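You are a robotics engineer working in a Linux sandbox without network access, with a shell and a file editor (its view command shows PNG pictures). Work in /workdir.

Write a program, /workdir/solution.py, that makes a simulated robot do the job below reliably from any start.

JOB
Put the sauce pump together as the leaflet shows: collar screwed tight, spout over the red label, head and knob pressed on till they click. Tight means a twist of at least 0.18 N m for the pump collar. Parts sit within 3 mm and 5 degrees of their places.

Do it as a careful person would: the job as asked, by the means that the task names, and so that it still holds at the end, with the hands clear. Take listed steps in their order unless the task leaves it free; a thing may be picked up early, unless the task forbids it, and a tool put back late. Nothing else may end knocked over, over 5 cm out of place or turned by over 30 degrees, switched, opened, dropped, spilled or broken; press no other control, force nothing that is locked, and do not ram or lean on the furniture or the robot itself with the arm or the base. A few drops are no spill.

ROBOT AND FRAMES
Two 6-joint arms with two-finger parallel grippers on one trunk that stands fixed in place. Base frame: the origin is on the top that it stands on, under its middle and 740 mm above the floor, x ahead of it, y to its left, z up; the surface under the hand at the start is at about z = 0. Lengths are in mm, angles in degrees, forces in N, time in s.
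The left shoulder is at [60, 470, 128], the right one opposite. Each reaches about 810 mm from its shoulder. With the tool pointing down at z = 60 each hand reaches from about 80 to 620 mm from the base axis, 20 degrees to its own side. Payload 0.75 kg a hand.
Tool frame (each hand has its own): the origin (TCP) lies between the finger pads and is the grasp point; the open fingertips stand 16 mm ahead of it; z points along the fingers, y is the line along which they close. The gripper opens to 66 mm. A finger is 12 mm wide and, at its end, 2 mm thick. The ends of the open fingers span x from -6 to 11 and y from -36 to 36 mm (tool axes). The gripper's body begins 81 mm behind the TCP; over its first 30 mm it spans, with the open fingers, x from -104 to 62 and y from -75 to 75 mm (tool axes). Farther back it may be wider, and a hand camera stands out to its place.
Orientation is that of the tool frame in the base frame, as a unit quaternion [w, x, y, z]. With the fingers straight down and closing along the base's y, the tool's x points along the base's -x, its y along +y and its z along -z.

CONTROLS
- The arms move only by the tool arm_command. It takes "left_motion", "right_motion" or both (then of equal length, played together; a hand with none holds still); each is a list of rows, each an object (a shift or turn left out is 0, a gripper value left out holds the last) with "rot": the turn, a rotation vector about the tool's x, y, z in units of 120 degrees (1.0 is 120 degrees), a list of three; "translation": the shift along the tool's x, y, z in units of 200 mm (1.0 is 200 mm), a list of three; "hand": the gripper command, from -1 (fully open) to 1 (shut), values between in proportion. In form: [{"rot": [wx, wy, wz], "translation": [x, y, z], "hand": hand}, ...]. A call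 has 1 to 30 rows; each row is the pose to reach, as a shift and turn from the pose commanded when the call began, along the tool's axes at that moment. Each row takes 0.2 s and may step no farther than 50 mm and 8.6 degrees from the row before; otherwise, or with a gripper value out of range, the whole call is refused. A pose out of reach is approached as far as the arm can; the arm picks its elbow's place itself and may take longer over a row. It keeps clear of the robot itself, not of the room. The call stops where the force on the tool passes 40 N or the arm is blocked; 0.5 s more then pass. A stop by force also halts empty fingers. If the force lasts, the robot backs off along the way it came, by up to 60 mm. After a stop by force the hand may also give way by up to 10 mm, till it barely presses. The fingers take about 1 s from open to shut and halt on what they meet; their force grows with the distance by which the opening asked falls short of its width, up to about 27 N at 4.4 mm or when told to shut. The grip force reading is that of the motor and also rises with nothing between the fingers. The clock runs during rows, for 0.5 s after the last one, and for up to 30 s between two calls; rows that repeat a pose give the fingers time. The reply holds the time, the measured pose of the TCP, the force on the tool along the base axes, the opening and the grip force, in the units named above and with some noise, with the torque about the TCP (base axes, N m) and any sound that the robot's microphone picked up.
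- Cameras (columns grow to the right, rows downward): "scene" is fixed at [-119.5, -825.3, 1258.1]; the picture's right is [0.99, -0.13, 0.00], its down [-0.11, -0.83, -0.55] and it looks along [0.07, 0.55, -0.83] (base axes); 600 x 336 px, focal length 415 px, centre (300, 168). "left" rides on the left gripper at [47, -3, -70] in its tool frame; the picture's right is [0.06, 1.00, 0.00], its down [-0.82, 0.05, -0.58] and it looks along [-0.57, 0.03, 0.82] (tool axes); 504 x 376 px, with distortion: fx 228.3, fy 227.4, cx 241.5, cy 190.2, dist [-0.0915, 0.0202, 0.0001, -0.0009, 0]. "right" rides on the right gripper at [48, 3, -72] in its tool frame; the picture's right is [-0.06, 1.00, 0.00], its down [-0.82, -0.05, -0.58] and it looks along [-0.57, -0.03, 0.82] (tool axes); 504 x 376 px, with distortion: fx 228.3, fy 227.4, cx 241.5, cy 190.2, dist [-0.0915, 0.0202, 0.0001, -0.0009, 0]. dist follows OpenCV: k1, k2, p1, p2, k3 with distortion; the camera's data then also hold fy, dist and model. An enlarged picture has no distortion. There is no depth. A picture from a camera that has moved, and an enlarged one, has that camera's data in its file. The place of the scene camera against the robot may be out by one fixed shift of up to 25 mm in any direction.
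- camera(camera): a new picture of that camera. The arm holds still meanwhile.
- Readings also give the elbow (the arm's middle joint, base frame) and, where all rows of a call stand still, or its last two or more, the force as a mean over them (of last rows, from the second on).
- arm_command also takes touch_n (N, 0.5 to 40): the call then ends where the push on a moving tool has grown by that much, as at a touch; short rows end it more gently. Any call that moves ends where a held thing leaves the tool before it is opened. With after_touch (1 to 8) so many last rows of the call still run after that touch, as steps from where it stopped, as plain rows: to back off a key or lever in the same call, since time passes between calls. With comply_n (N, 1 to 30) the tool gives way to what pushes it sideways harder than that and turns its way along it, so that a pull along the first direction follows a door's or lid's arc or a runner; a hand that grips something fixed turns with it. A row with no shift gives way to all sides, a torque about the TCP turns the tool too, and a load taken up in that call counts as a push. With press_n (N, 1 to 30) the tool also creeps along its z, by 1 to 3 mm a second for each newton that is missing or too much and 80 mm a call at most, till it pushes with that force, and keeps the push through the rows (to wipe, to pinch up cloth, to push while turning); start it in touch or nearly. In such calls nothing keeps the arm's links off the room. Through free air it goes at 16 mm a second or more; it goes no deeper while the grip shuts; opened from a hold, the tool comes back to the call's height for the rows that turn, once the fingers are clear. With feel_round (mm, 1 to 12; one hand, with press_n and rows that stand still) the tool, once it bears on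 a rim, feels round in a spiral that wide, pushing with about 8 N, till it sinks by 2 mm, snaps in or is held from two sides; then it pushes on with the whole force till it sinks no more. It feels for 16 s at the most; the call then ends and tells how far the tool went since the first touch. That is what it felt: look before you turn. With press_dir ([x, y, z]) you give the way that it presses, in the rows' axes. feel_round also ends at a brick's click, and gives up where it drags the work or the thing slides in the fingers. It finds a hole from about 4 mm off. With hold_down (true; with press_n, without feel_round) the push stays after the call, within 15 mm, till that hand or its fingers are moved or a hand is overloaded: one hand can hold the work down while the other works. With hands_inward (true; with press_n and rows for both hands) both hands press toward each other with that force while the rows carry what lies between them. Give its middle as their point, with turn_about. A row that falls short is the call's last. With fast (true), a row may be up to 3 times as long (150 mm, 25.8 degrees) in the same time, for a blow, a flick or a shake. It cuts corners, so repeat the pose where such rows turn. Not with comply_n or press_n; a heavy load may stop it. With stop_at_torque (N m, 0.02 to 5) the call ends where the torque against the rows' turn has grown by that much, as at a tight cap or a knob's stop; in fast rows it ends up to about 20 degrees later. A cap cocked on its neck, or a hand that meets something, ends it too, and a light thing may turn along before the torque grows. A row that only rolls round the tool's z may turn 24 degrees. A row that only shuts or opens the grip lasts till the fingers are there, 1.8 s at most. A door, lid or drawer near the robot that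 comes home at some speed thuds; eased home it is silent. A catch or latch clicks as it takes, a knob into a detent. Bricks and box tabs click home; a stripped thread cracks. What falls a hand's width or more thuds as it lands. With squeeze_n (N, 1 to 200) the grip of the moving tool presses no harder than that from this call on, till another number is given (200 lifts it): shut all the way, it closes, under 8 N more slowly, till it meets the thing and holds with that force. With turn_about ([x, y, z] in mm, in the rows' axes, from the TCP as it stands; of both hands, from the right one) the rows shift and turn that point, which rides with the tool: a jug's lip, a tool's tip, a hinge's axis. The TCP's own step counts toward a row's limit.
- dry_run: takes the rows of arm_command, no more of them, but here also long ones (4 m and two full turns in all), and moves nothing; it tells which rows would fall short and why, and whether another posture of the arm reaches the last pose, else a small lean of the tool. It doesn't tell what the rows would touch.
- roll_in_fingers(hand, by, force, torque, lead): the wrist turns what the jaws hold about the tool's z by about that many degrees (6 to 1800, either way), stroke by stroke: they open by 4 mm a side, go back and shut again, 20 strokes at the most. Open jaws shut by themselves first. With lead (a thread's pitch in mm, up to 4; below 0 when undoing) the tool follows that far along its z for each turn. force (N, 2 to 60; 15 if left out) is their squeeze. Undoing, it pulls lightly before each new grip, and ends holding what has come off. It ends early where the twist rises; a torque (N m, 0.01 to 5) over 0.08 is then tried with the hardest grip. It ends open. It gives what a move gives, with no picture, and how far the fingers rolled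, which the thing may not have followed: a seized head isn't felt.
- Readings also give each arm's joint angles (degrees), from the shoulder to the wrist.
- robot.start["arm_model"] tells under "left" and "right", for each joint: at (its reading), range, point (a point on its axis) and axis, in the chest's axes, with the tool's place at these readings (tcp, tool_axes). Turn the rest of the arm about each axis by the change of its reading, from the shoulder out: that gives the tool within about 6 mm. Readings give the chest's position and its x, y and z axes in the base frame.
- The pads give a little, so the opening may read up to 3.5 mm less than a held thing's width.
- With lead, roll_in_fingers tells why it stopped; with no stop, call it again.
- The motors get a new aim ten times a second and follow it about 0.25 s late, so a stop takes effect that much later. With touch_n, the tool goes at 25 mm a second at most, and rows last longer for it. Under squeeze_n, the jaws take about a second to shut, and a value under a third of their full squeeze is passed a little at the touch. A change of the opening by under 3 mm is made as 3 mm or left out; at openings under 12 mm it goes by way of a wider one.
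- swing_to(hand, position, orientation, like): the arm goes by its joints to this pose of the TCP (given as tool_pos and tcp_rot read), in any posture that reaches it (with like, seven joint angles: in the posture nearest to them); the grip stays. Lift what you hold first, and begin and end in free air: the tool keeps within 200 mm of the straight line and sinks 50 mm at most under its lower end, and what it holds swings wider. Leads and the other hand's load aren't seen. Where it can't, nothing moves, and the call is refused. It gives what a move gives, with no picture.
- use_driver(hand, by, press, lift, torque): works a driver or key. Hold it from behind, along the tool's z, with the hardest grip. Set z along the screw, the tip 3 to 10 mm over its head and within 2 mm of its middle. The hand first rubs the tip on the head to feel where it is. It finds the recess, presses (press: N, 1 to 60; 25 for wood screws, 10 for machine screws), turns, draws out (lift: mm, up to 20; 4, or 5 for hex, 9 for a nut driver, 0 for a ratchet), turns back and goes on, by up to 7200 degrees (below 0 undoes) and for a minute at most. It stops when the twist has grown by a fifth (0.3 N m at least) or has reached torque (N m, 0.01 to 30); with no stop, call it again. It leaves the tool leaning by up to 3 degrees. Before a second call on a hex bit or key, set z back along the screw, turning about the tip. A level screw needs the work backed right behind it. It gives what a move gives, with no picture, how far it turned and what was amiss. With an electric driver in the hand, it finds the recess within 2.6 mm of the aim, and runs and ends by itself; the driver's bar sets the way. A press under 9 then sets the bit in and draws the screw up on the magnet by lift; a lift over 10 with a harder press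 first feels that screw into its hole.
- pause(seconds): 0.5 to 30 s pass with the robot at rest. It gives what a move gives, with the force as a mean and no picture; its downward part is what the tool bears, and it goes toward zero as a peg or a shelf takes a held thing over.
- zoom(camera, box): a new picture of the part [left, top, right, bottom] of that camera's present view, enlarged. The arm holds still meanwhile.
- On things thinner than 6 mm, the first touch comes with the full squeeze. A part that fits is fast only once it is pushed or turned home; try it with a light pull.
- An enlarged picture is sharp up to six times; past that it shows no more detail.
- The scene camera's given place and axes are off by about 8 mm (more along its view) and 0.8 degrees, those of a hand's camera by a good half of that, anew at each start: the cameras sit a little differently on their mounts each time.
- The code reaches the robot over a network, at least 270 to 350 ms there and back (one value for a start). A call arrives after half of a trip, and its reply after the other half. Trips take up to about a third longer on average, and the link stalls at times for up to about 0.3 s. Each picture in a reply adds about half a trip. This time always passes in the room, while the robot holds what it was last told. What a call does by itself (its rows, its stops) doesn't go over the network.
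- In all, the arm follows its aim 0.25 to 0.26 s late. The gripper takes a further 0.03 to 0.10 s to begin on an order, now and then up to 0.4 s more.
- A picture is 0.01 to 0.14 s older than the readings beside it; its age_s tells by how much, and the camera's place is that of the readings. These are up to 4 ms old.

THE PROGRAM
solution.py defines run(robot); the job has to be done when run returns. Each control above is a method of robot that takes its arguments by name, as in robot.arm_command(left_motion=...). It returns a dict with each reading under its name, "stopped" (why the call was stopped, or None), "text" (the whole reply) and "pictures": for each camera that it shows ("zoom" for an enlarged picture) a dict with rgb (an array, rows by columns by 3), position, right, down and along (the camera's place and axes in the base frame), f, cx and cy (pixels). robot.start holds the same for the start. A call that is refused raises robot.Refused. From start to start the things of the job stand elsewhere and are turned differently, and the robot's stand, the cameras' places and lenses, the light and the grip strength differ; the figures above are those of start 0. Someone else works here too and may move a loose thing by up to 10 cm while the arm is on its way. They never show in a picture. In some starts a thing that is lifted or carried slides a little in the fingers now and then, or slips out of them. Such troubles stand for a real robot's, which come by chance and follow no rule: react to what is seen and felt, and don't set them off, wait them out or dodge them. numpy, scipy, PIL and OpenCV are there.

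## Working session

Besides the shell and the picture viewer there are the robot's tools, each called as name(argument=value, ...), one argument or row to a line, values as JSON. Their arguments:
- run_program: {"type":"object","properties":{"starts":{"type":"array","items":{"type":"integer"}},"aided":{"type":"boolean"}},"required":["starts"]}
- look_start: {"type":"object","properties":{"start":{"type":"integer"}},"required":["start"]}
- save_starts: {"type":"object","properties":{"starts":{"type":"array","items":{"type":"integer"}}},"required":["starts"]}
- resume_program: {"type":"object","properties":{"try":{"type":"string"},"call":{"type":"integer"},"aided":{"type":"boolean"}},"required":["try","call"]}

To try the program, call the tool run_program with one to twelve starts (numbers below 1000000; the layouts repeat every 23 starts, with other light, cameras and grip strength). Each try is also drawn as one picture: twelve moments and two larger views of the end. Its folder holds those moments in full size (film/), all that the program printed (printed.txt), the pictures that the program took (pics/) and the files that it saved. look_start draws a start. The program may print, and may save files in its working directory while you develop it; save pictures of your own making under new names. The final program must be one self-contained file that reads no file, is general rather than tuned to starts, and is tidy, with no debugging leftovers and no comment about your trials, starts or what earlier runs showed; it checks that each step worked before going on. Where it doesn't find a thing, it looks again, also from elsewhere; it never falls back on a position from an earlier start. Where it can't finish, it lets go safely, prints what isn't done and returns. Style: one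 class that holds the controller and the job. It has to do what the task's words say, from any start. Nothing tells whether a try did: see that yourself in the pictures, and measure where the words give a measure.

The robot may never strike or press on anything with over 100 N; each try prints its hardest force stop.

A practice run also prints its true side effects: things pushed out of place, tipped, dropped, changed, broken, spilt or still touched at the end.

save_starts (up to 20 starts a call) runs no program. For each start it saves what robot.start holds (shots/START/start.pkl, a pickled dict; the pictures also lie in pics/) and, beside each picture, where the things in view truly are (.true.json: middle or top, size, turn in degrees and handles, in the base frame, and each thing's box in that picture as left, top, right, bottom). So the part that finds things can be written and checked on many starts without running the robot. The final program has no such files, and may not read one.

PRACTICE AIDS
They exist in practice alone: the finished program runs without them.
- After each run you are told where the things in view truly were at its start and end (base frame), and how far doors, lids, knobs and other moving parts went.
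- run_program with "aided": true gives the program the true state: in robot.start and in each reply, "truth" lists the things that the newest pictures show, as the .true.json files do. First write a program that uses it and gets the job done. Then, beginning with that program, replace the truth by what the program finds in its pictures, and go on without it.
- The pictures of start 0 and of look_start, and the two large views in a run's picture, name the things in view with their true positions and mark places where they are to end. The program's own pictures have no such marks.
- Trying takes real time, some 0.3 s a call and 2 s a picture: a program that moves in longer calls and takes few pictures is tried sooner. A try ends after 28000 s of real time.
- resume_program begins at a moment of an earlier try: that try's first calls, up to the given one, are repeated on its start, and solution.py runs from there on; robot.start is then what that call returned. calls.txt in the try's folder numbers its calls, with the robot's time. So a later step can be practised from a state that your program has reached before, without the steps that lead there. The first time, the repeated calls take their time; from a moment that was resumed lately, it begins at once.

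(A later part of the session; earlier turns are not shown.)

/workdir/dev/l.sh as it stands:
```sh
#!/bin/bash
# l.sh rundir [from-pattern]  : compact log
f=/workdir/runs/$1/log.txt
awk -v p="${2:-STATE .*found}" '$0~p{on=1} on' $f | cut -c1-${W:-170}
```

```bash
cd /workdir; for s in 24 35; do dev/l.sh 026_start$s "grip collar" | grep -v "^cpu\|STATE\|TRUE\|dq" | head -8 | cut -c1-150;  dev/l.sh 026_start$s "grip collar" | grep dq | head -2; done; dev/l.sh 026_start46 "STATE .*piston" | grep "steer\|^grip" | tail -14 | cut -c1-70; cat runs/026_*/log.txt | grep steer | python3 -c "
import sys,ast,collections
c=collections.Counter()
for l in sys.stdin:
    w=l.split()[2]; q=ast.literal_eval(l[l.index('['):]); c[w,min(len(q),8)]+=1
    if len(q)>5 and q[0]<6: print(l.strip())
print(sorted(c.items()))"
```

```text
grip collar right (-30, 15, 0) 66.0 0.76
  fit 263 collar right 0.83/0.83 280 moved [ 0.2  0.6 -0.1 -0.1  0.  -0. ] tilt 0.0 vs truth [-7.  -0.8 -0.1] 0
  fit 265 collar right 0.83/0.83 283 moved [-0.5  0.2  0.3 -0.  -0.  -0. ] tilt 0.1 vs truth [-7.5 -0.6  0.2] 0
  steer right 2 [6.9, 6.7, 6.6, 6.6, 6.6, 6.5, 6.5, 6.4, 6.3, 6.3, 6.3, 6.3, 6.3, 6.3]
  steer right 1.5 [20.9, 20.9, 20.9, 20.9, 20.9, 20.9, 20.8, 20.8, 20.8, 20.8, 20.8, 20.8, 20.8, 20.8]
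at grip [-13.73 -11.42 -26.78  -1.    -0.03  -0.24]
gap 0.0 54 25.9
TROUBLE the fingers missed the collar
   dq [-2.9 -1.6 -2.8 -2.6  8.7 -2. ]
   dq [-2.9 -1.6 -2.8 -2.7  8.7 -2. ]
grip collar right (-30, 15, 0) 66.0 0.77
  fit 310 collar right 0.78/0.39 274 moved [-1.   1.5  2.  -0.  -0.2  0. ] tilt 0.2 vs truth [-0.6  0.8  2.1] 0
  fit 312 collar right 0.82/0.36 313 moved [-0.2 -0.3  0.6 -0.  -0.1  0. ] tilt 0.3 vs truth [-0.9  0.5  2.7] 0
  steer right 2 [14.3, 14.1, 14.0, 13.9, 13.8, 13.8, 13.7, 13.7, 13.6, 13.6, 13.6, 13.5, 13.4, 13.4]
  steer right 1.5 [28.6, 28.5, 28.5, 28.5, 28.4, 28.4, 28.4, 28.4, 28.4, 28.4, 28.3, 28.3, 28.3, 28.3]
at grip [ 22.5   -5.35 -40.72  -0.03  -0.36   0.18]
gap 0.0 54 22.5
TROUBLE the fingers missed the collar
   dq [ 7.9 -7.5 -7.6 22.3 43.8 -4.1]
   dq [ 7.9 -7.5 -7.5 22.3 43.6 -4. ]
  steer right 2 [10.3, 10.1, 10.0, 10.0, 9.9, 9.7, 9.7, 9.6, 9.5, 9.4,
  steer right 1.5 [21.5, 21.5, 21.4, 21.4, 21.3, 21.3, 21.3, 21.1, 21.
grip collar right (-45, 15, 0) 66.0 0.99
  steer right 2 [20.8, 20.8, 20.7, 20.7, 20.7, 20.6, 20.6, 20.6, 20.6,
  steer right 1.5 [34.2, 34.3, 34.3, 34.3, 34.3, 34.2, 34.2, 34.2, 34.
grip collar right (-30, 22, 3.5) 66.0 1.03
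  steer right 2 [27.2, 27.2, 27.2, 27.1, 27.0, 27.0, 27.0, 27.0, 26.9,
  steer right 1.5 [38.6, 38.6, 38.5, 38.5, 38.5, 38.5, 38.5, 38.5, 38.
grip collar right (-30, 15, 0) 64 1.09
  steer right 2 [31.9, 31.7, 31.6, 31.6, 31.5, 31.4, 31.4, 31.2, 31.2,
  steer right 2.5 [43.0, 42.9, 42.9, 43.0, 43.0, 42.9, 42.9, 42.9, 42.
grip collar right (30, 15, 0) 66.0 1.09
  steer right 2 [125.0, 124.9, 124.8, 124.7, 124.6, 124.5, 124.4, 124.
  steer right 1.5 [139.9, 139.8, 139.8, 139.7, 139.7, 139.6, 139.6, 13
steer right 1.2 [1.7, 2.3, 1.4, 2.0, 1.5, 1.6, 2.0, 1.3]
steer right 0.9 [0.9, 1.3, 1.1, 2.1, 1.5, 2.9, 2.3, 0.3]
steer right 0.9 [2.4, 2.4, 1.8, 1.6, 1.6, 1.9, 1.5, 1.4, 2.0, 1.4, 1.0]
steer right 1.2 [1.3, 2.0, 1.7, 2.1, 1.3, 1.0]
steer right 0.9 [2.8, 1.3, 1.3, 1.2, 1.2, 0.4]
steer left 0.9 [1.7, 2.4, 2.4, 1.6, 1.9, 1.4, 0.4]
steer left 0.9 [2.3, 1.7, 1.4, 1.6, 2.2, 1.1, 1.0, 0.8]
steer right 0.9 [4.3, 2.7, 1.2, 1.7, 2.7, 2.3, 1.8, 0.9]
steer right 1.2 [1.6, 1.3, 1.2, 1.4, 2.2, 1.6, 0.7]
steer right 1.2 [1.8, 2.3, 2.3, 1.7, 1.3, 1.9, 0.8]
[(('0.9', 1), 8), (('0.9', 2), 7), (('0.9', 3), 8), (('0.9', 4), 3), (('0.9', 5), 5), (('0.9', 6), 1), (('0.9', 7), 1), (('0.9', 8), 4), (('1.2', 1), 27), (('1.2', 2), 13), (('1.2', 3), 8), (('1.2', 4), 4), (('1.2', 5), 1), (('1.2', 6), 1), (('1.2', 7), 2), (('1.2', 8), 1), (('1.5', 1), 20), (('1.5', 2), 8), (('1.5', 3), 1), (('1.5', 4), 1), (('1.5', 8), 8), (('2', 1), 22), (('2', 2), 6), (('2', 3), 3), (('2', 4), 1), (('2', 8), 8), (('2.5', 2), 1), (('2.5', 8), 1)]
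```

```bash
cd /workdir && wc -l src/*.py dev/*.py
```

```text
    86 src/a_geometry.py
   213 src/b_shapes.py
    81 src/c_parts.py
   297 src/d_vision.py
   142 src/e_arm.py
   247 src/m_motion.py
   411 src/n_looking.py
   124 src/o_planning.py
   225 src/p_handling.py
   108 src/q_job.py
     6 dev/build.py
    63 dev/dbg.py
    30 dev/devio.py
    56 dev/kin.py
    28 dev/lib.py
     7 dev/m.py
    17 dev/s.py
    37 dev/shapefit.py
  2178 total
```

```bash
cd /workdir && cat src/e_arm.py src/m_motion.py
```

```text
# ---------------------------------------------------------------- the arm

UPPER_ARM, FOREARM, WRIST = np.array([59.55, 0, 300]), 300.0, 200.0
LOWEST = np.array([-172, -100, 8, -172, 12, -172])
HIGHEST = np.array([172, 67, 170, 172, 122, 172])
FINGERS_DOWN = np.diag([-1.0, 1, -1, 1])
OPENING = 66.0
PAD = np.array([3.5, 0, 9])
# How far each joint's aim must lead it: by friction, by friction per N m and by give per N m.
FRICTION = np.array([0.30, 0.26, 0.26, 0.10, 0.12, 0.27])
LOAD_FRICTION = np.array([0, 0.062, 0.062, 0.05, 0.05, 0])
GIVE = np.array([0, 0.2, 0.18, 0.7, 0.7, 0.7])
# The likely size of the arm's errors: joint zeros, bending per N m, its foot and its tool.
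ARM_ERRORS = np.r_[2, 1, 1, 4, 3, 3, 0, 0.08, 0.1, 0.5, 0.5, 0, [1.5] * 3, [0.2] * 3, [2] * 3, [1] * 3]


def small_pose(step):
    return shift(step[:3]) @ turn(step[3:])


def link_poses(arm, q):
    """The poses of waist, upper arm, forearm, its roll, wrist and tool at joint angles q."""
    links = [(arm.shoulder, Z * arm.side), (0 * Z, Y), (UPPER_ARM, Y),
             (Z * FOREARM, Z * arm.side), (0 * Z, Y), (Z * WRIST, Z * arm.side)]
    return list(itertools.accumulate((small_pose(np.r_[offset, axis * angle])
                                      for (offset, axis), angle in zip(links, q)), np.matmul))


def joints_for(arm, T):
    """The joint angles, elbow up, that put the tool at T. An arm too short ends up stretched."""
    wrist = apply(T, -Z * WRIST) - arm.shoulder
    upper, crank = norm(UPPER_ARM), np.degrees(np.arctan2(UPPER_ARM[0], UPPER_ARM[2]))
    bend = np.arccos(np.clip((wrist @ wrist - upper ** 2 - FOREARM ** 2) / (2 * upper * FOREARM), -1, 1))
    rise = np.arctan2(norm(wrist[:2]), wrist[2]) - np.arctan2(FOREARM * np.sin(bend),
                                                              upper + FOREARM * np.cos(bend))
    waist, rise, bend = heading(wrist), np.degrees(rise), np.degrees(bend)
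    M = inv(turn(Z * waist) @ turn(Y * (rise + bend))) @ T
    roll, pitch, spin = heading(M[:2, 2]), angle_between(Z, M[:3, 2]), heading([-M[2, 0], M[2, 1]])
    return np.array([arm.side * waist, rise - crank, bend + crank, arm.side * roll, pitch, arm.side * spin])


def joint_loads(arm, q):
    """The torque of the arm's weight on each joint, in N m."""
    links = link_poses(arm, q)
    weights = [(1, 7.8, apply(links[1], UPPER_ARM / 2)), (2, 6.9, apply(links[2], Z * FOREARM / 2)),
               (5, 6.9, apply(links[5], [-15, 0, -110]))]
    axes = [links[k][:3, 1] if k in (1, 2, 4) else links[k][:3, 2] * arm.side for k in range(6)]
    moments = [sum(weight * (middle - links[k][:3, 3]) for link, weight, middle in weights if link >= k)
               for k in range(6)]
    return np.array([m[0] * a[1] - m[1] * a[0] for m, a in zip(moments, axes)]) / 1000


def friction_at(arm, q):
    return FRICTION + LOAD_FRICTION * np.abs(joint_loads(arm, q))


def true_pose(arm, q, errors):
    """Where the tool truly is when the joints read q."""
    tool = link_poses(arm, q + errors[:6] + errors[6:12] * joint_loads(arm, q))[-1]
    return nudged(tool, errors[12:18], arm.shoulder) @ small_pose(errors[18:])


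def readings_for(arm, T):
    """What the joints read when the tool is truly at T."""
    flange = nudged(T @ inv(small_pose(arm.errors[18:])), -arm.errors[12:18], arm.shoulder)
    q = joints_for(arm, flange) - arm.errors[:6]
    return q - arm.errors[6:12] * joint_loads(arm, q)


def joint_margin(q):
    """The degrees left to the nearest end of a joint's useful range; a straight elbow counts."""
    return min((q - LOWEST).min(), (HIGHEST - q).min(), q[2] - 24)


def tool_pose(point, facing, lean=0, roll=0):
    """The tool at a point, its fingers leaning from straight down toward the heading it faces."""
    return shift(point) @ turn(Z * facing) @ turn(-Y * lean) @ FINGERS_DOWN @ turn(Z * roll)


@functools.lru_cache(maxsize=None)
def grip_pose(azimuth, lean, height, shallow):
    """The tool's pose, in a part's axes, with its pads on the part's axis at a height."""
    return tool_pose(Z * height, azimuth, lean) @ shift(-PAD - Z * shallow)


def finger_corners(side, gap):
    tip = itertools.product((-1.3, 8.7), (0, 1.9), [16])
    root = itertools.product((-23.5, 20.3), (6.2, 30.3), [-45])
    return np.array([(x, side * (y + gap / 2), z) for x, y, z in (*tip, *root)])


def fingers(gap):
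    return [block(finger_corners(side, gap)) for side in (-1, 1)]


@functools.lru_cache
def hand_balls(gap):
    """Rows of middle and radius of balls, in tool axes, that together stand for the hand."""
    balls = [(52, 0, -76, 17), (-78, 0, -112, 31), (-45, 0, -120, 20)]
    balls += [(0, 0, z, 38) for z in (-130, -165, -200)]
    balls += [(x, y, -98, 17) for x in (-9, 9) for y in range(-60, 61, 20)]
    for side in (-1, 1):
        tip, root = np.split(finger_corners(side, gap), 2)
        for share in (0, 0.07, 0.15, 0.27, 0.42, 0.6, 0.8):
            ring = tip + share * (root - tip)
            balls += [(*p, 0) for p in (*ring, *(ring[:2] + ring[2:]) / 2)]
        balls += [(x, side * (gap / 2 + 16), z, 13) for x in (-12, 12) for z in (-48, -70)]
    return np.array(balls, float)


def arm_balls(arm, q):
    links = link_poses(arm, q)
    fore = [(*apply(links[2], Z * FOREARM * share), 34) for share in np.linspace(0, 0.88, 7)]
    upper = [(*apply(links[1], UPPER_ARM * share), 34) for share in (0.5, 0.75)]
    return np.array(fore + upper)


def moved_balls(T, balls):
    return np.c_[apply(T, balls[:, :3]), balls[:, 3]]


def apart(balls, others):
    return (cdist(balls[:, :3], others[:, :3]) - balls[:, 3:] - others[:, 3]).min()


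def distances(points, obstacles, enough):
    """How far each point is from the nearest of the (shape, pose) obstacles, up to enough."""
    least = np.array(np.broadcast_to(enough, len(points)), float)
    for shape, T in obstacles:
        local = apply(inv(T), points)
        for piece in shape:
            near = norm(local - piece.middle, axis=1) - piece.radius < least
            if near.any():
                least[near] = np.minimum(least[near], distance_to(piece, local[near]))
    return least


def clearance(balls, obstacles, enough):
    """The least distance from the balls to the table top and the obstacles, up to enough."""
    points, radii = balls[:, :3], balls[:, 3]
    return (distances(points, obstacles, np.minimum(points[:, 2], enough + radii)) - radii).min()

# ---------------------------------------------------------------- the controller and the job

HANDS = ('left', 'right')
TILE = 220
TILES = [np.array([x, y, 0.0]) for x in range(-220, 500, TILE) for y in range(-440, 500, TILE) if -760 < x - y < 760 and y - x < 500]
SPOTS = np.array([spot for spot in itertools.product(range(-340, 560, 20), range(-540, 560, 20), [0.0])
                  if on_table(np.array(spot))])
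SCENE_ERRORS = np.r_[[15] * 3, [0.8] * 3]
LOG = open('log.txt', 'w', buffering=1)
HOME = np.array([0.0, -19, 91, 0, 109, 0])
HOVER = 55
SURE, FOUND, CERTAIN = 0.33, 0.42, 0.58
SEARCH_ORDER = ('knob', 'ring', 'collar', 'lid', 'cylinder', 'head', 'piston', 'spring', 'ball')
PITCH = 3.0
TIGHT = 0.36
ON_BOARD = ('ball', 'ring', 'head')
INSIDE = ('ball', 'spring')
CLICKING = ('head', 'knob')
SINKING = ('cylinder', 'spring', 'piston')
SPOUT = np.array([0, -48, 20.5])
LEANS = (0, 15, -15, 30, -30, 45, -45, 60, -60, 75, -75, 90, -90)


class Trouble(Exception):
    """A step has not worked; lost names a thing whose place is no longer known."""

    def __init__(self, what, lost=None):
        super().__init__(what)
        self.lost = lost


def other(hand):
    return HANDS[hand == 'left']


def camera_pose(picture):
    T = shift(picture['position'])
    axes = np.array([picture['right'], picture['down'], picture['along']]).T
    T[:3, :3] = Rotation.from_matrix(axes).as_matrix()
    return T


def read_pose(reply, hand):
    T = shift(reply[hand + '_tool_pos'])
    T[:3, :3] = Rotation.from_quat(np.roll(reply[hand + '_tcp_rot'], -1)).as_matrix()
    return T


class PumpJob:
    def __init__(self, robot):
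        self.robot = robot
        start = robot.start
        self.lenses = {name: start['pictures'][name] for name in (*HANDS, 'scene')}
        self.scene_error = np.zeros(6)
        self.arms = {}
        for hand in HANDS:
            model = start['arm_model'][hand]
            self.arms[hand] = SimpleNamespace(
                side=np.sign(model['axis'][0][2]), errors=np.zeros(len(ARM_ERRORS)), aim=None,
                shoulder=np.round(np.add(model['point'][1], start['chest position'])),
                mount=inv(read_pose(start, hand)) @ camera_pose(self.lenses[hand]), held=None, hold=None)
        self.places = {}
        self.mounted = []
        self.last_seen = {}
        self.clicked = set()
        self.step, self.failures = None, 0
        self.rng = np.random.default_rng(0)
        self.take_in(start)

    # ------------------------------------------------------------ moving

    def take_in(self, reply):
        self.reply = reply
        if re.search('heard:.*(snap|click)', reply.get('text', '')):
            self.clicked.add(self.step)
        for hand, arm in self.arms.items():
            arm.q = joints_for(arm, read_pose(reply, hand))
            arm.gap = reply[hand + '_finger_gap']
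        return reply

    def whim(self):
        """A factor that varies the choice among options the more, the more often the step has failed."""
        return np.exp(self.rng.normal() * 0.12 * min(self.failures, 4))

    def tool(self, hand):
        arm = self.arms[hand]
        return true_pose(arm, arm.q, arm.errors)

    def command(self, hand, rows, **options):
        return self.take_in(self.robot.arm_command(**{hand + '_motion': rows}, **options))

    def aim_for(self, hand, q, lead):
        """The pose to command so that the soft, rubbing joints stand at q."""
        arm = self.arms[hand]
        return link_poses(arm, q - GIVE * joint_loads(arm, q) + lead)[-1]

    def play(self, hand, aims, touching=False, **options):
        """Commands these poses, one a row. Tells whether nothing stopped the arm.

        Rows count from the pose last commanded, which in free air is best told from where the arm is."""
        arm = self.arms[hand]
        if not touching or arm.aim is None:
            arm.aim = self.aim_for(hand, arm.q, 0)
        aims = [T for A, B in zip([arm.aim, *aims], aims) for T in stages(A, B, 48, 8.3)]
        for first in range(0, len(aims), 30):
            steps = inv(arm.aim) @ aims[first:first + 30]
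            rows = [{'translation': (s[:3, 3] / 200).tolist(), 'rot': (rotvec_of(s) / 120).tolist()} for s in steps]
            arm.aim = arm.aim @ steps[-1]
            if self.command(hand, rows, **options)['stopped']:
                print('stopped', self.reply['stopped'], file=LOG)
                arm.aim = None
                return False
        return True

    def follow(self, hand, path, **options):
        """Moves along a path of joint angles; each joint's aim leads it by its friction till the end."""
        arm = self.arms[hand]
        lead, last, aims = np.zeros(6), arm.q, []
        for q in path:
            moving = np.abs(q - last) > 0.03
            lead = np.where(moving, np.sign(q - last) * friction_at(arm, q), lead)
            last = np.where(moving, q, last)
            aims.append(self.aim_for(hand, q, lead))
        return self.play(hand, aims + aims[-1:] * 2 + [self.aim_for(hand, path[-1], 0)], **options)

    def joint_path(self, hand, a, b, pace=38):
        """Joint angles from a to b, so close that each is a row's step from the last."""
        arm = self.arms[hand]
        tools = [link_poses(arm, a + (b - a) * share)[-1] for share in np.linspace(0, 1, 9)]
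        steps = np.array([gap_between(*pair) for pair in zip(tools, tools[1:])])
        count = int(8 * max(norm(steps[:, :3], axis=1).max() / pace, norm(steps[:, 3:], axis=1).max() / 6.5)) + 1
        return [a + (b - a) * (k + 1) / count for k in range(count)]

    def glide(self, hand, T, pace=10, **options):
        """Moves the tool straight to T, by pace mm a row."""
        path = stages(self.tool(hand), T, pace, min(pace / 2, 6.5))
        return self.follow(hand, [readings_for(self.arms[hand], P) for P in path], **options)

    def settle(self, hand, T, **options):
        """Shakes the friction out of the joints, so that the tool comes to rest at T."""
        arm = self.arms[hand]
        q = readings_for(arm, T)
        band = friction_at(arm, q) * [1, 1, -1, 1, 1, 1]
        swings = np.repeat(np.linspace(1.5, 0.5, 10) * (-1) ** np.arange(10), 2)
        return self.play(hand, [self.aim_for(hand, q, band * s) for s in (*swings, 0)], **options)

    def note(self, *args):
        pass

    def note2(self, *args):
        pass

    def set_gap(self, hand, gap, **options):
        self.command(hand, [{'hand': 1 - 2 * min(gap, OPENING) / OPENING}], **options)

    def poses(self):
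        """Where all the known things are, whether they stand or are held."""
        return {**self.places, **{arm.held: self.tool(hand) @ arm.hold for hand, arm in self.arms.items() if arm.held}}

    def obstacles(self, *but):
        return [(FIXTURES, np.eye(4))] + [(PARTS[name].shape, T) for name, T in self.places.items() if name not in but]

    def room(self, hand, q, obstacles, gap=None, load=None, enough=30):
        """The clearance of an arm at joint angles q, with a load of points in its tool's axes."""
        arm, second = self.arms[hand], self.arms[other(hand)]
        T = true_pose(arm, q, arm.errors)
        balls = moved_balls(T, hand_balls(arm.gap if gap is None else gap))
        if load is not None:
            balls = np.vstack([balls, np.c_[apply(T, load), np.zeros(len(load))]])
        own = arm_balls(arm, q)
        others = np.vstack([arm_balls(second, second.q),
                            moved_balls(self.tool(other(hand)), hand_balls(second.gap))])
        whole = np.vstack([balls, own])
        return min(clearance(whole, obstacles, enough), apart(whole, others), apart(balls, own[-2:]))

    def load(self, hand):
        arm = self.arms[hand]
        return apply(arm.hold, PARTS[arm.held].hull) if arm.held else None

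    @staticmethod
    def detours(start, goal):
        """Lists of postures to pass on the way between two, the plain ones first."""
        raised = [np.maximum(q - [0, 22, 0, 0, 0, 0], LOWEST) for q in (start, goal)]
        folded = [np.r_[q[0], HOME[1:5], q[5]] for q in (start, goal)]
        yield from ([], raised[:1], raised[1:], raised, [raised[0], *folded, raised[1]])
        rng = np.random.default_rng(0)
        for k in range(600):
            size = np.array([1, 1.5, 1.5, 1, 1.5, 0]) * (8 + k / 25)
            yield [np.clip(start + (goal - start) * share + rng.normal(size=6) * size - [0, 10, 0, 0, 0, 0], LOWEST, HIGHEST)
                   for share in np.sort(rng.uniform(size=1 + k % 2))]

    def travel(self, hand, goal):
        """Takes an arm through free air to these joint angles."""
        start = self.arms[hand].q
        room = functools.partial(self.room, hand, obstacles=self.obstacles(), load=self.load(hand), enough=45)
        first, last = room(start), room(goal)
        best, most = None, -12
        for vias in self.detours(start, goal):
            stops = [start, *vias, goal]
            path = [q for a, b in zip(stops, stops[1:]) for q in self.joint_path(hand, a, b)]
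            spare = np.inf
            for k in np.random.default_rng(0).permutation(len(path)):
                spare = min(spare, room(path[k]) - min(34, first + 4 * k, last + 4 * (len(path) - 1 - k)) + 0.01)
                if spare < most:
                    break
            if spare > most:
                best, most = path, spare
            if most >= -2:
                break
        if not best:
            raise Trouble(f'the {hand} arm has no free way')
        if not self.follow(hand, best):
            raise Trouble(f'the {hand} arm was stopped on its way')

    def rest(self, hand):
        if np.abs(self.arms[hand].q - HOME).max() > 5:
            self.travel(hand, HOME)

    def go(self, hand, T):
        self.rest(other(hand))
        self.travel(hand, readings_for(self.arms[hand], T))

    def slide(self, hand, T, pace=10, **options):
        if not self.glide(hand, T, pace, **options):
            raise Trouble(f'the {hand} hand was stopped')

    def steer(self, hand, T, within=0.9):
        """Brings the tool to rest at T, as nearly as some tries allow."""
        seq = []
        for attempt in range(14):
            seq.append(round(float(norm(gap_between(self.tool(hand), T)[:3] * [1, 1, 0.4])), 1))
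            if norm(gap_between(self.tool(hand), T)[:3] * [1, 1, 0.4]) < within * max(1, attempt / 6):
                break
            if attempt > 3: print('   dq', ((self.arms[hand].q - readings_for(self.arms[hand], T)) / friction_at(self.arms[hand], self.arms[hand].q)).round(1), file=LOG)
            self.settle(hand, T)
        print('  steer', hand, within, seq, file=LOG)

    def swivel(self, hand, axis, T, angle, **options):
        """Takes the tool by an angle round the upright through a point, so that it ends at T."""
        count = int(abs(angle) / 6.5) + 1
        path = [nudged(T, np.r_[0, 0, 0, 0, 0, angle * ((k + 1) / count - 1)], axis) for k in range(count)]
        return self.follow(hand, [readings_for(self.arms[hand], P) for P in path], **options)

    def back_off(self, hand, gap):
        self.set_gap(hand, gap)
        self.slide(hand, self.tool(hand) @ shift(-40 * Z))
```

```bash
cd /workdir && cat src/o_planning.py src/p_handling.py
```

```text
    # ------------------------------------------------------------ planning

    def seat(self, name):
        """The pose in which a part is to end."""
        thing = PARTS[name]
        top = apply(self.places[thing.mate], Z * PARTS[thing.mate].hull[:, 2].max())
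        return shift([*top[:2], thing.seat]) @ turn(Z * heading(self.places['crock'][:3, 0]))

    def ease(self, hand, poses):
        """Up to 1: how well an arm reaches these tool poses, one after the other; 0 or less if it doesn't."""
        postures = np.array([readings_for(self.arms[hand], T) for T in poses])
        if np.ptp(postures, axis=0).max() > 60:
            return 0
        return min(1, min(map(joint_margin, postures)) / 15) * (1 - np.abs(postures[0, [3, 5]]).sum() / 2500)

    def free(self, hand, T, obstacles, gap, enough, load=None):
        """From 0 to 1: the share of the room wanted that the arm has with its tool at T."""
        room = self.room(hand, readings_for(self.arms[hand], T), obstacles, gap, load, enough)
        return np.clip(room / enough + 1e-6, 0, 1)

    def ease_of_taking(self, hand, name, T, gap):
        if T[2, 2] > -0.3 or apply(T, hand_balls(gap)[:, :3])[:, 2].min() < 0.5:
            return 0
        hover = T @ shift(-HOVER * Z)
        ease = self.ease(hand, [T, hover, shift(HOVER * Z) @ T])
        if ease <= 0 or self.free(hand, T, self.obstacles(), gap, 0.5) < 1:
            return 0
        return (ease * self.free(hand, shift(9 * Z) @ T, self.obstacles(name), gap, 9)
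                * self.free(hand, hover, self.obstacles(), OPENING, 10))

    def ease_at_pump(self, hand, T, gap, rise=0):
        ease = self.ease(hand, [T, shift(Z * (rise + 30)) @ T])
        if ease <= 0 or self.free(hand, T, self.obstacles(*STEPS[1:]), gap, 1.5) < 1:
            return 0
        return ease * self.free(hand, T, self.obstacles('crock', *self.mounted), gap, 25) ** 0.5

    def depth_of_putting(self, hand, name, T, gap):
        """How far above its seat, where the tool is at T, a part must be let go to keep the fingers off the rest."""
        thing = PARTS[name]
        balls = moved_balls(T, hand_balls(gap))
        pump = [(PARTS[n].shape, self.places[n]) for n in self.mounted]
        for height in np.arange(thing.loose, thing.entry, 1.5) - thing.seat:
            if clearance(balls + [0, 0, height, 0], pump, 2) > 1:
                return height
        return thing.entry - thing.seat

    def ease_of_putting(self, hand, name, hold, spin, gap):
        """How well a part that lies so in the tool's axes can be put in, turned by spin from its seat."""
        thing = PARTS[name]
        T = self.seat(name) @ turn(Z * spin) @ inv(hold)
        lifted = max(thing.loose, thing.entry - 20) if name in SINKING else thing.loose
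        awry = abs(wrap(spin)) / 180 * (thing.period == 360)
        ease = self.ease_at_pump(hand, shift(Z * (lifted - thing.seat)) @ T, gap, thing.entry - lifted)
        return ease * (1 - 0.2 * awry ** 0.3)

    @staticmethod
    def spins(name):
        return range(0, 360, 180 if name == 'lid' else 15)

    def grips_on(self, name):
        """All ways of holding a part where it rests, the likeliest first; pose is the tool's in the part's axes."""
        thing, T = PARTS[name], self.places[name]
        grips = []
        for end in (T, T @ shift(2 * thing.middle) @ turn(180 * X))[:1 + (name == 'spring')]:
            for (rank, (height, width)), lean, shallow, spare, azimuth in itertools.product(
                    enumerate(thing.holds), LEANS, (0, 3.5), (20, 10), range(0, 360, 15)):
                pose = grip_pose(azimuth, lean, height, shallow)
                down = -(end[2, :3] @ pose[:3, 2])
                if down > 0.3:
                    promise = (1 - abs(lean) / 200) * down ** 0.15 * 0.9 ** rank * (1 - shallow / 15) * (spare / 20) ** 0.3
                    promise *= min(1, 0.3 + abs(lean + 29) / 40) if name in SINKING else 1
                    grips.append(SimpleNamespace(promise=promise * self.whim() ** 0.5, part=end, pose=pose, width=width, azimuth=azimuth,
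                                                 gap=min(width + spare, OPENING), kind=(lean, height, shallow)))
        return sorted(grips, key=lambda grip: -grip.promise)

    def choose_grip(self, name):
        """The hand and grip that can best take a part and put it in; none if there is no such grip."""
        @functools.lru_cache(maxsize=None)
        def putting(hand, kind, azimuth, gap):
            hold = inv(grip_pose(azimuth, *kind))
            return max(self.ease_of_putting(hand, name, hold, spin, gap) for spin in self.spins(name))

        best = None
        for grip, hand in itertools.product(self.grips_on(name), HANDS):
            least = best.worth if best else 0.02
            if 0.88 * grip.promise < least:
                break
            if name not in SINKING or grip.kind[1] > 30:
                taking = self.ease_of_taking(hand, name, grip.part @ grip.pose, grip.gap)
                if grip.promise * taking > least:
                    worth = grip.promise * taking * putting(hand, grip.kind, grip.azimuth * bool(PARTS[name].period), grip.width + 10)
                    if worth > least:
                        best = SimpleNamespace(**vars(grip), hand=hand, taking=taking, worth=worth)
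        return best

    def outlook(self, hand, name, T):
        """A free pose of the tool near T from which its camera sees a part well, past the one that it holds."""
        scale = max(1, PARTS[self.arms[hand].held].radius / 50) if self.arms[hand].held else 1
        options = [(0, T)]
        for step in itertools.product((0, 25, 50, 100, -25, -50), (0, -30, 30, -70, 70), (0, 50)):
            step = scale * apply(turn(Z * (heading(T[:3, 1]) - 90)), step)
            there = shift(step) @ T
            if self.ease(hand, [there, T]) > 0.1 and self.free(hand, there, self.obstacles(), None, 14, self.load(hand)) == 1:
                options.append((self.shown(hand, there, name) / (1 + norm(step) / 300 / scale) * self.whim(), there))
        return max(options, key=lambda option: option[0])[1]

    def plan_stroke(self, name, point, facings, gap, angle):
        """The hand, and its pose in a part's axes, that can turn the part farthest toward an angle, and how far."""
        best = (0,)
        for lean in LEANS[:7]:
            for hand, facing in itertools.product(HANDS, facings):
                grips = [turn(Z * np.sign(angle) * a) @ tool_pose(point, facing, lean) @ shift(-PAD) for a in range(0, 360, 15)]
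                eases = [self.ease_at_pump(hand, self.places[name] @ grip, gap) for grip in grips] * 2 + [0]
                for first in range(1 if PARTS[name].period else 24):
                    run = min(22, next(k for k, ease in enumerate(eases[first:]) if ease < 0.3))
                    reach = min(abs(angle), 15 * (run - 1))
                    worth = reach * (1 - abs(lean) / 90) * max(eases[first], 0) ** 0.1
                    best = max(best, (worth, hand, grips[first], reach * np.sign(angle)), key=lambda option: option[0])
            if best[0] > 0.6 * min(abs(angle), 300):
                break
        if best[0] <= 0:
            raise Trouble(f'no hand can turn the {name}')
        return best[1:]

    # ------------------------------------------------------------ handling

    def see(self, hand, name, doubt):
        """Sees anew where a loose part is, thought to be about so far from its known place."""
        fit = self.examine_loose(hand, name, self.places[name], doubt)
        if fit.belief < SURE:
            raise Trouble(f'the {name} is not where it was', name)
        self.places[name] = fit.pose

    def move_pump(self, step, about):
        for name in ('crock', *self.mounted):
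            self.places[name] = nudged(self.places[name], step, about)

    def see_pump(self, hand, name):
        """Sees anew where a part of the pump is; the rest moves with it."""
        T = self.places[name]
        top = shift(apply(T, Z * PARTS[name].hull[:, 2].max()))
        fit = self.examine(hand, name, T, spread_in(top, [2.5, 2.5, 0.7], [0.4, 0.4, 1.5], T))
        if fit.score < SURE:
            raise Trouble(f'the {name} is not where it was', 'crock')
        self.move_pump(gap_between(top, fit.pose @ inv(T) @ top) * [1, 1, 0, 0, 0, name in ('crock', 'lid')], top[:3, 3])

    def see_hold(self, hand):
        """Sees how the part lies in the fingers; tells how far its foot was from where it was thought."""
        arm, tool = self.arms[hand], self.tool(hand)
        if arm.gap < 4:
            raise Trouble(f'the {arm.held} has slipped out')
        T = tool @ arm.hold
        turns = np.array([1, 2, 1.5]) * (arm.held != 'ball')
        fit = self.examine(hand, arm.held, T, spread_in(tool @ shift(PAD), [1, 0.4, 0.7], turns, T),
                           spread_in(tool @ shift(PAD), [4, 1, 4], 3 * turns, T))
        before = arm.hold
        if fit.score > 0.25:
            arm.hold = inv(self.tool(hand)) @ fit.pose
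        return norm((arm.hold - before)[:3, 3])

    def hover(self, name, grip):
        """Takes the open hand to over a part and looks at it. Tells whether the grip is still good."""
        self.places[name] = grip.part
        self.go(grip.hand, grip.part @ grip.pose @ shift(-HOVER * Z))
        self.set_gap(grip.hand, OPENING)
        self.see(grip.hand, name, 4)
        return self.ease_of_taking(grip.hand, name, self.places[name] @ grip.pose, grip.gap) > 0.5 * grip.taking

    def take(self, name, grip):
        """Picks up a part over which the hand hovers."""
        hand, arm = grip.hand, self.arms[grip.hand]
        self.slide(hand, self.places[name] @ grip.pose @ shift(-25 * Z))
        self.see(hand, name, 1.5)
        self.set_gap(hand, grip.gap)
        T = self.places[name] @ grip.pose
        self.steer(hand, T @ shift(-25 * Z), 2)
        self.slide(hand, T, 5)
        self.steer(hand, T, 1.5 if grip.gap > grip.width + 10 else 2.5)
        print('at grip', gap_between(self.tool(hand), T), file=LOG)
        self.set_gap(hand, 0)
        print('gap', arm.gap, grip.width, self.reply[hand + '_gripper_force'], file=LOG)
        if not -4 < arm.gap - grip.width < 2:
            self.back_off(hand, grip.gap)
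            raise Trouble(f'the fingers missed the {name}')
        arm.held, arm.hold = name, inv(self.tool(hand)) @ self.places.pop(name)
        arm.hold = shift(-Y * apply(arm.hold @ grip.pose, PAD)[1]) @ arm.hold
        self.slide(hand, shift(HOVER * Z) @ self.tool(hand))
        self.see_hold(hand)

    def fetch(self, name):
        """Picks a part up with the hand that is to put it in, and tells that hand."""
        for _ in range(5):
            grip = self.choose_grip(name)
            if not grip:
                raise Trouble(f'no hand can take the {name} where it lies')
            print('grip', name, grip.hand, grip.kind, grip.gap, round(grip.worth, 2), file=LOG)
            if self.hover(name, grip):
                self.take(name, grip)
                return grip.hand
        raise Trouble(f'no grip on the {name} holds good')

    def offer(self, hand):
        """Brings the held part to just over its mate; tells the tool's pose with the part seated."""
        arm = self.arms[hand]
        name, thing = arm.held, PARTS[arm.held]
        rise = thing.entry - thing.seat
        spin = max(self.spins(name), key=lambda spin: self.ease_of_putting(hand, name, arm.hold, spin, arm.gap))

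        def over(height):
            return shift(Z * height) @ self.seat(name) @ turn(Z * spin) @ inv(arm.hold)

        clear = max(rise, self.places[thing.mate][2, 3] + PARTS[thing.mate].hull[:, 2].max() - thing.seat) + 20
        self.go(hand, self.outlook(hand, thing.mate, over(clear)))
        self.see_hold(hand)
        self.see_pump(hand, thing.mate)
        self.go(hand, over(clear))
        self.see_hold(hand)
        for _ in range(3):
            self.slide(hand, over(rise + 7))
            self.steer(hand, over(rise + 7))
            if self.see_hold(hand) < 1.2:
                break
        self.slide(hand, over(rise + 3), 2)
        self.steer(hand, over(rise + 3), 1.2)
        return over(0)

    def put(self, hand):
        """Puts the held part on its mate and lets go. One that sticks part way is left there, never pulled."""
        arm = self.arms[hand]
        name, thing = arm.held, PARTS[arm.held]
        T = self.offer(hand)
        rise, end = thing.entry - thing.seat, thing.loose - thing.seat
        lowest = self.depth_of_putting(hand, name, T, round(arm.gap) + 10) if name in SINKING else end
        bottom = lowest - 4 * (lowest == end and name not in INSIDE)

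        def stands():
            return (self.tool(hand) @ arm.hold)[2, 3] - thing.seat

        height = rise + 3
        while height > bottom:
            height = max(bottom, height - (6 if rise - height < 24 or height < lowest + 20 else 15))
            there = shift(Z * height) @ T
            self.glide(hand, there, 3, touching=True)
            for _ in range(3):
                if stands() > 3 + max(height, lowest):
                    self.settle(hand, there, touching=True)
            self.note2(hand, there, f'h{height:.0f}')
            if stands() > 7 + max(height, lowest):
                break
        self.see_hold(hand)
        if stands() > (2.7 if name == 'lid' else max(rise - 3, lowest + 3)):
            self.slide(hand, shift(Z * (rise + 25)) @ T, 5, touching=True)
            raise Trouble(f'the {name} would not go in')
        self.places[name], arm.held = shift(Z * stands()) @ self.seat(name) @ turn(Z * self.spin_of(T @ arm.hold)), None
        self.mounted.append(name)
        self.slide(hand, self.tool(hand), touching=True)
        self.back_off(hand, arm.gap + (8 if name == 'ball' else 12))

    def spin_of(self, T):
        """How far an upright part at T is turned from the crock."""
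        return wrap(heading(T[:3, 0]) - heading(self.places['crock'][:3, 0]))

    def press(self, name):
        """Presses a part straight down with the fingertips, harder and harder, till it clicks or is home."""
        height, gap = PARTS[name].face
        top = apply(self.places[name], Z * height)
        options = [(self.ease_at_pump(hand, T, gap) * (1 - abs(lean) / 60) * self.whim(), hand, T)
                   for lean in LEANS[:5] for hand in HANDS for facing in range(0, 360, 30)
                   for T in [tool_pose(top, facing, lean) @ shift([-3.7 - 5 * np.sign(lean), 0, -16])]]
        worth, hand, T = max(options, key=lambda option: option[0])
        if worth <= 0:
            raise Trouble(f'no hand reaches the {name}')
        self.go(hand, shift(35 * Z) @ T)
        self.set_gap(hand, OPENING)
        self.see_pump(hand, name)
        aim = T = shift(apply(self.places[name], Z * height) - top) @ T
        home = T[2, 3] + PARTS[name].seat - self.places[name][2, 3]
        self.set_gap(hand, gap)
        self.slide(hand, shift(6 * Z) @ T, 5)
        self.steer(hand, shift(6 * Z) @ T, 1.2)
        self.clicked.discard(name)
        trim = np.zeros(6)
        while name not in self.clicked:
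            lag, high = gap_between(aim, self.tool(hand)), self.tool(hand)[2, 3] - home
            if high < -4 or lag[2] > (45 if high > 1 or name in CLICKING else 14):
                break
            trim = np.clip(trim - 0.6 * lag * [1, 1, 0, 1, 1, 0], -8, 8)
            aim = shift(-3 * Z) @ aim
            moved = self.glide(hand, nudged(aim, trim), 3, touching=True)
            self.note2(hand, aim, f'press {aim[2, 3] - home:.0f}')
            if not moved:
                break
        self.places[name][2, 3] = PARTS[name].seat + max(0, self.tool(hand)[2, 3] - home)
        self.slide(hand, shift(30 * Z) @ T, 5, touching=True)

    def screw(self):
        """Screws the collar down, stroke by stroke, till it is tight."""
        hand, grip, stroke = self.plan_stroke('collar', 16 * Z, [0], OPENING, -360)
        print('screw', hand, stroke, angle_between(-Z, grip[:3, 2]), file=LOG)
        self.go(hand, shift(35 * Z) @ self.places['collar'] @ grip)
        self.set_gap(hand, OPENING)
        self.see_pump(hand, 'collar')
        start = self.places['collar']
        self.slide(hand, start @ grip, 5)
        count = int(-stroke / 50) + 1
        for turned in np.arange(0, 1500, -stroke):
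            self.steer(hand, start @ grip, 1.2)
            self.set_gap(hand, 0)
            for angle in np.linspace(0, stroke, count + 1)[1:]:
                T = start @ shift(Z * (angle * PITCH / 360 - 3)) @ turn(Z * angle) @ grip
                free = self.swivel(hand, start[:3, 3], T, stroke / count, touching=True, stop_at_torque=0.25)
                self.note2(hand, T, f'a{angle:.0f} {turned - angle:.0f}')
                if not free:
                    break
            twist = 0 if free else -self.reply[hand + '_wrist_torque'][2]
            angle = wrap(heading(self.tool(hand)[:3, 1]) - heading((start @ grip)[:3, 1]) - angle) + angle
            start[2, 3] = max(start[2, 3] + angle * PITCH / 360, PARTS['collar'].seat)
            if twist > TIGHT:
                return self.back_off(hand, OPENING)
            self.set_gap(hand, OPENING)
            self.swivel(hand, start[:3, 3], start @ grip, -angle)
        self.back_off(hand, OPENING)
        raise Trouble('the collar does not come tight')

    def point_spout(self):
        """Turns the head by its spout till that points over the label."""
        for _ in range(6):
            hand = self.look_closely('head', 'lid', leans=(-20, 0))
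            self.see_pump(hand, 'lid')
            T = self.places['head']
            fit = self.examine(hand, 'head', T, spread_in(T, 0.7, [0.4, 0.4, 4], T))
            if fit.score < SURE:
                raise Trouble('the head is not where it was')
            start = self.places['head'] = shift([*fit.pose[:2, 3], T[2, 3]]) @ turn(Z * heading(fit.pose[:3, 0]))
            angle = -self.spin_of(start)
            print('spout off', angle, file=LOG)
            if abs(angle) < 2:
                return
            hand, grip, stroke = self.plan_stroke('head', SPOUT, [90, -90], 30, angle)
            self.go(hand, shift(40 * Z) @ start @ grip)
            self.set_gap(hand, 30)
            self.slide(hand, start @ grip, 5)
            self.set_gap(hand, 0)
            self.places['head'] = start @ turn(Z * stroke)
            self.swivel(hand, start[:3, 3], self.places['head'] @ grip, stroke)
            self.steer(hand, self.places['head'] @ grip)
            self.back_off(hand, 30)
        raise Trouble('the spout would not stay over the label')
```

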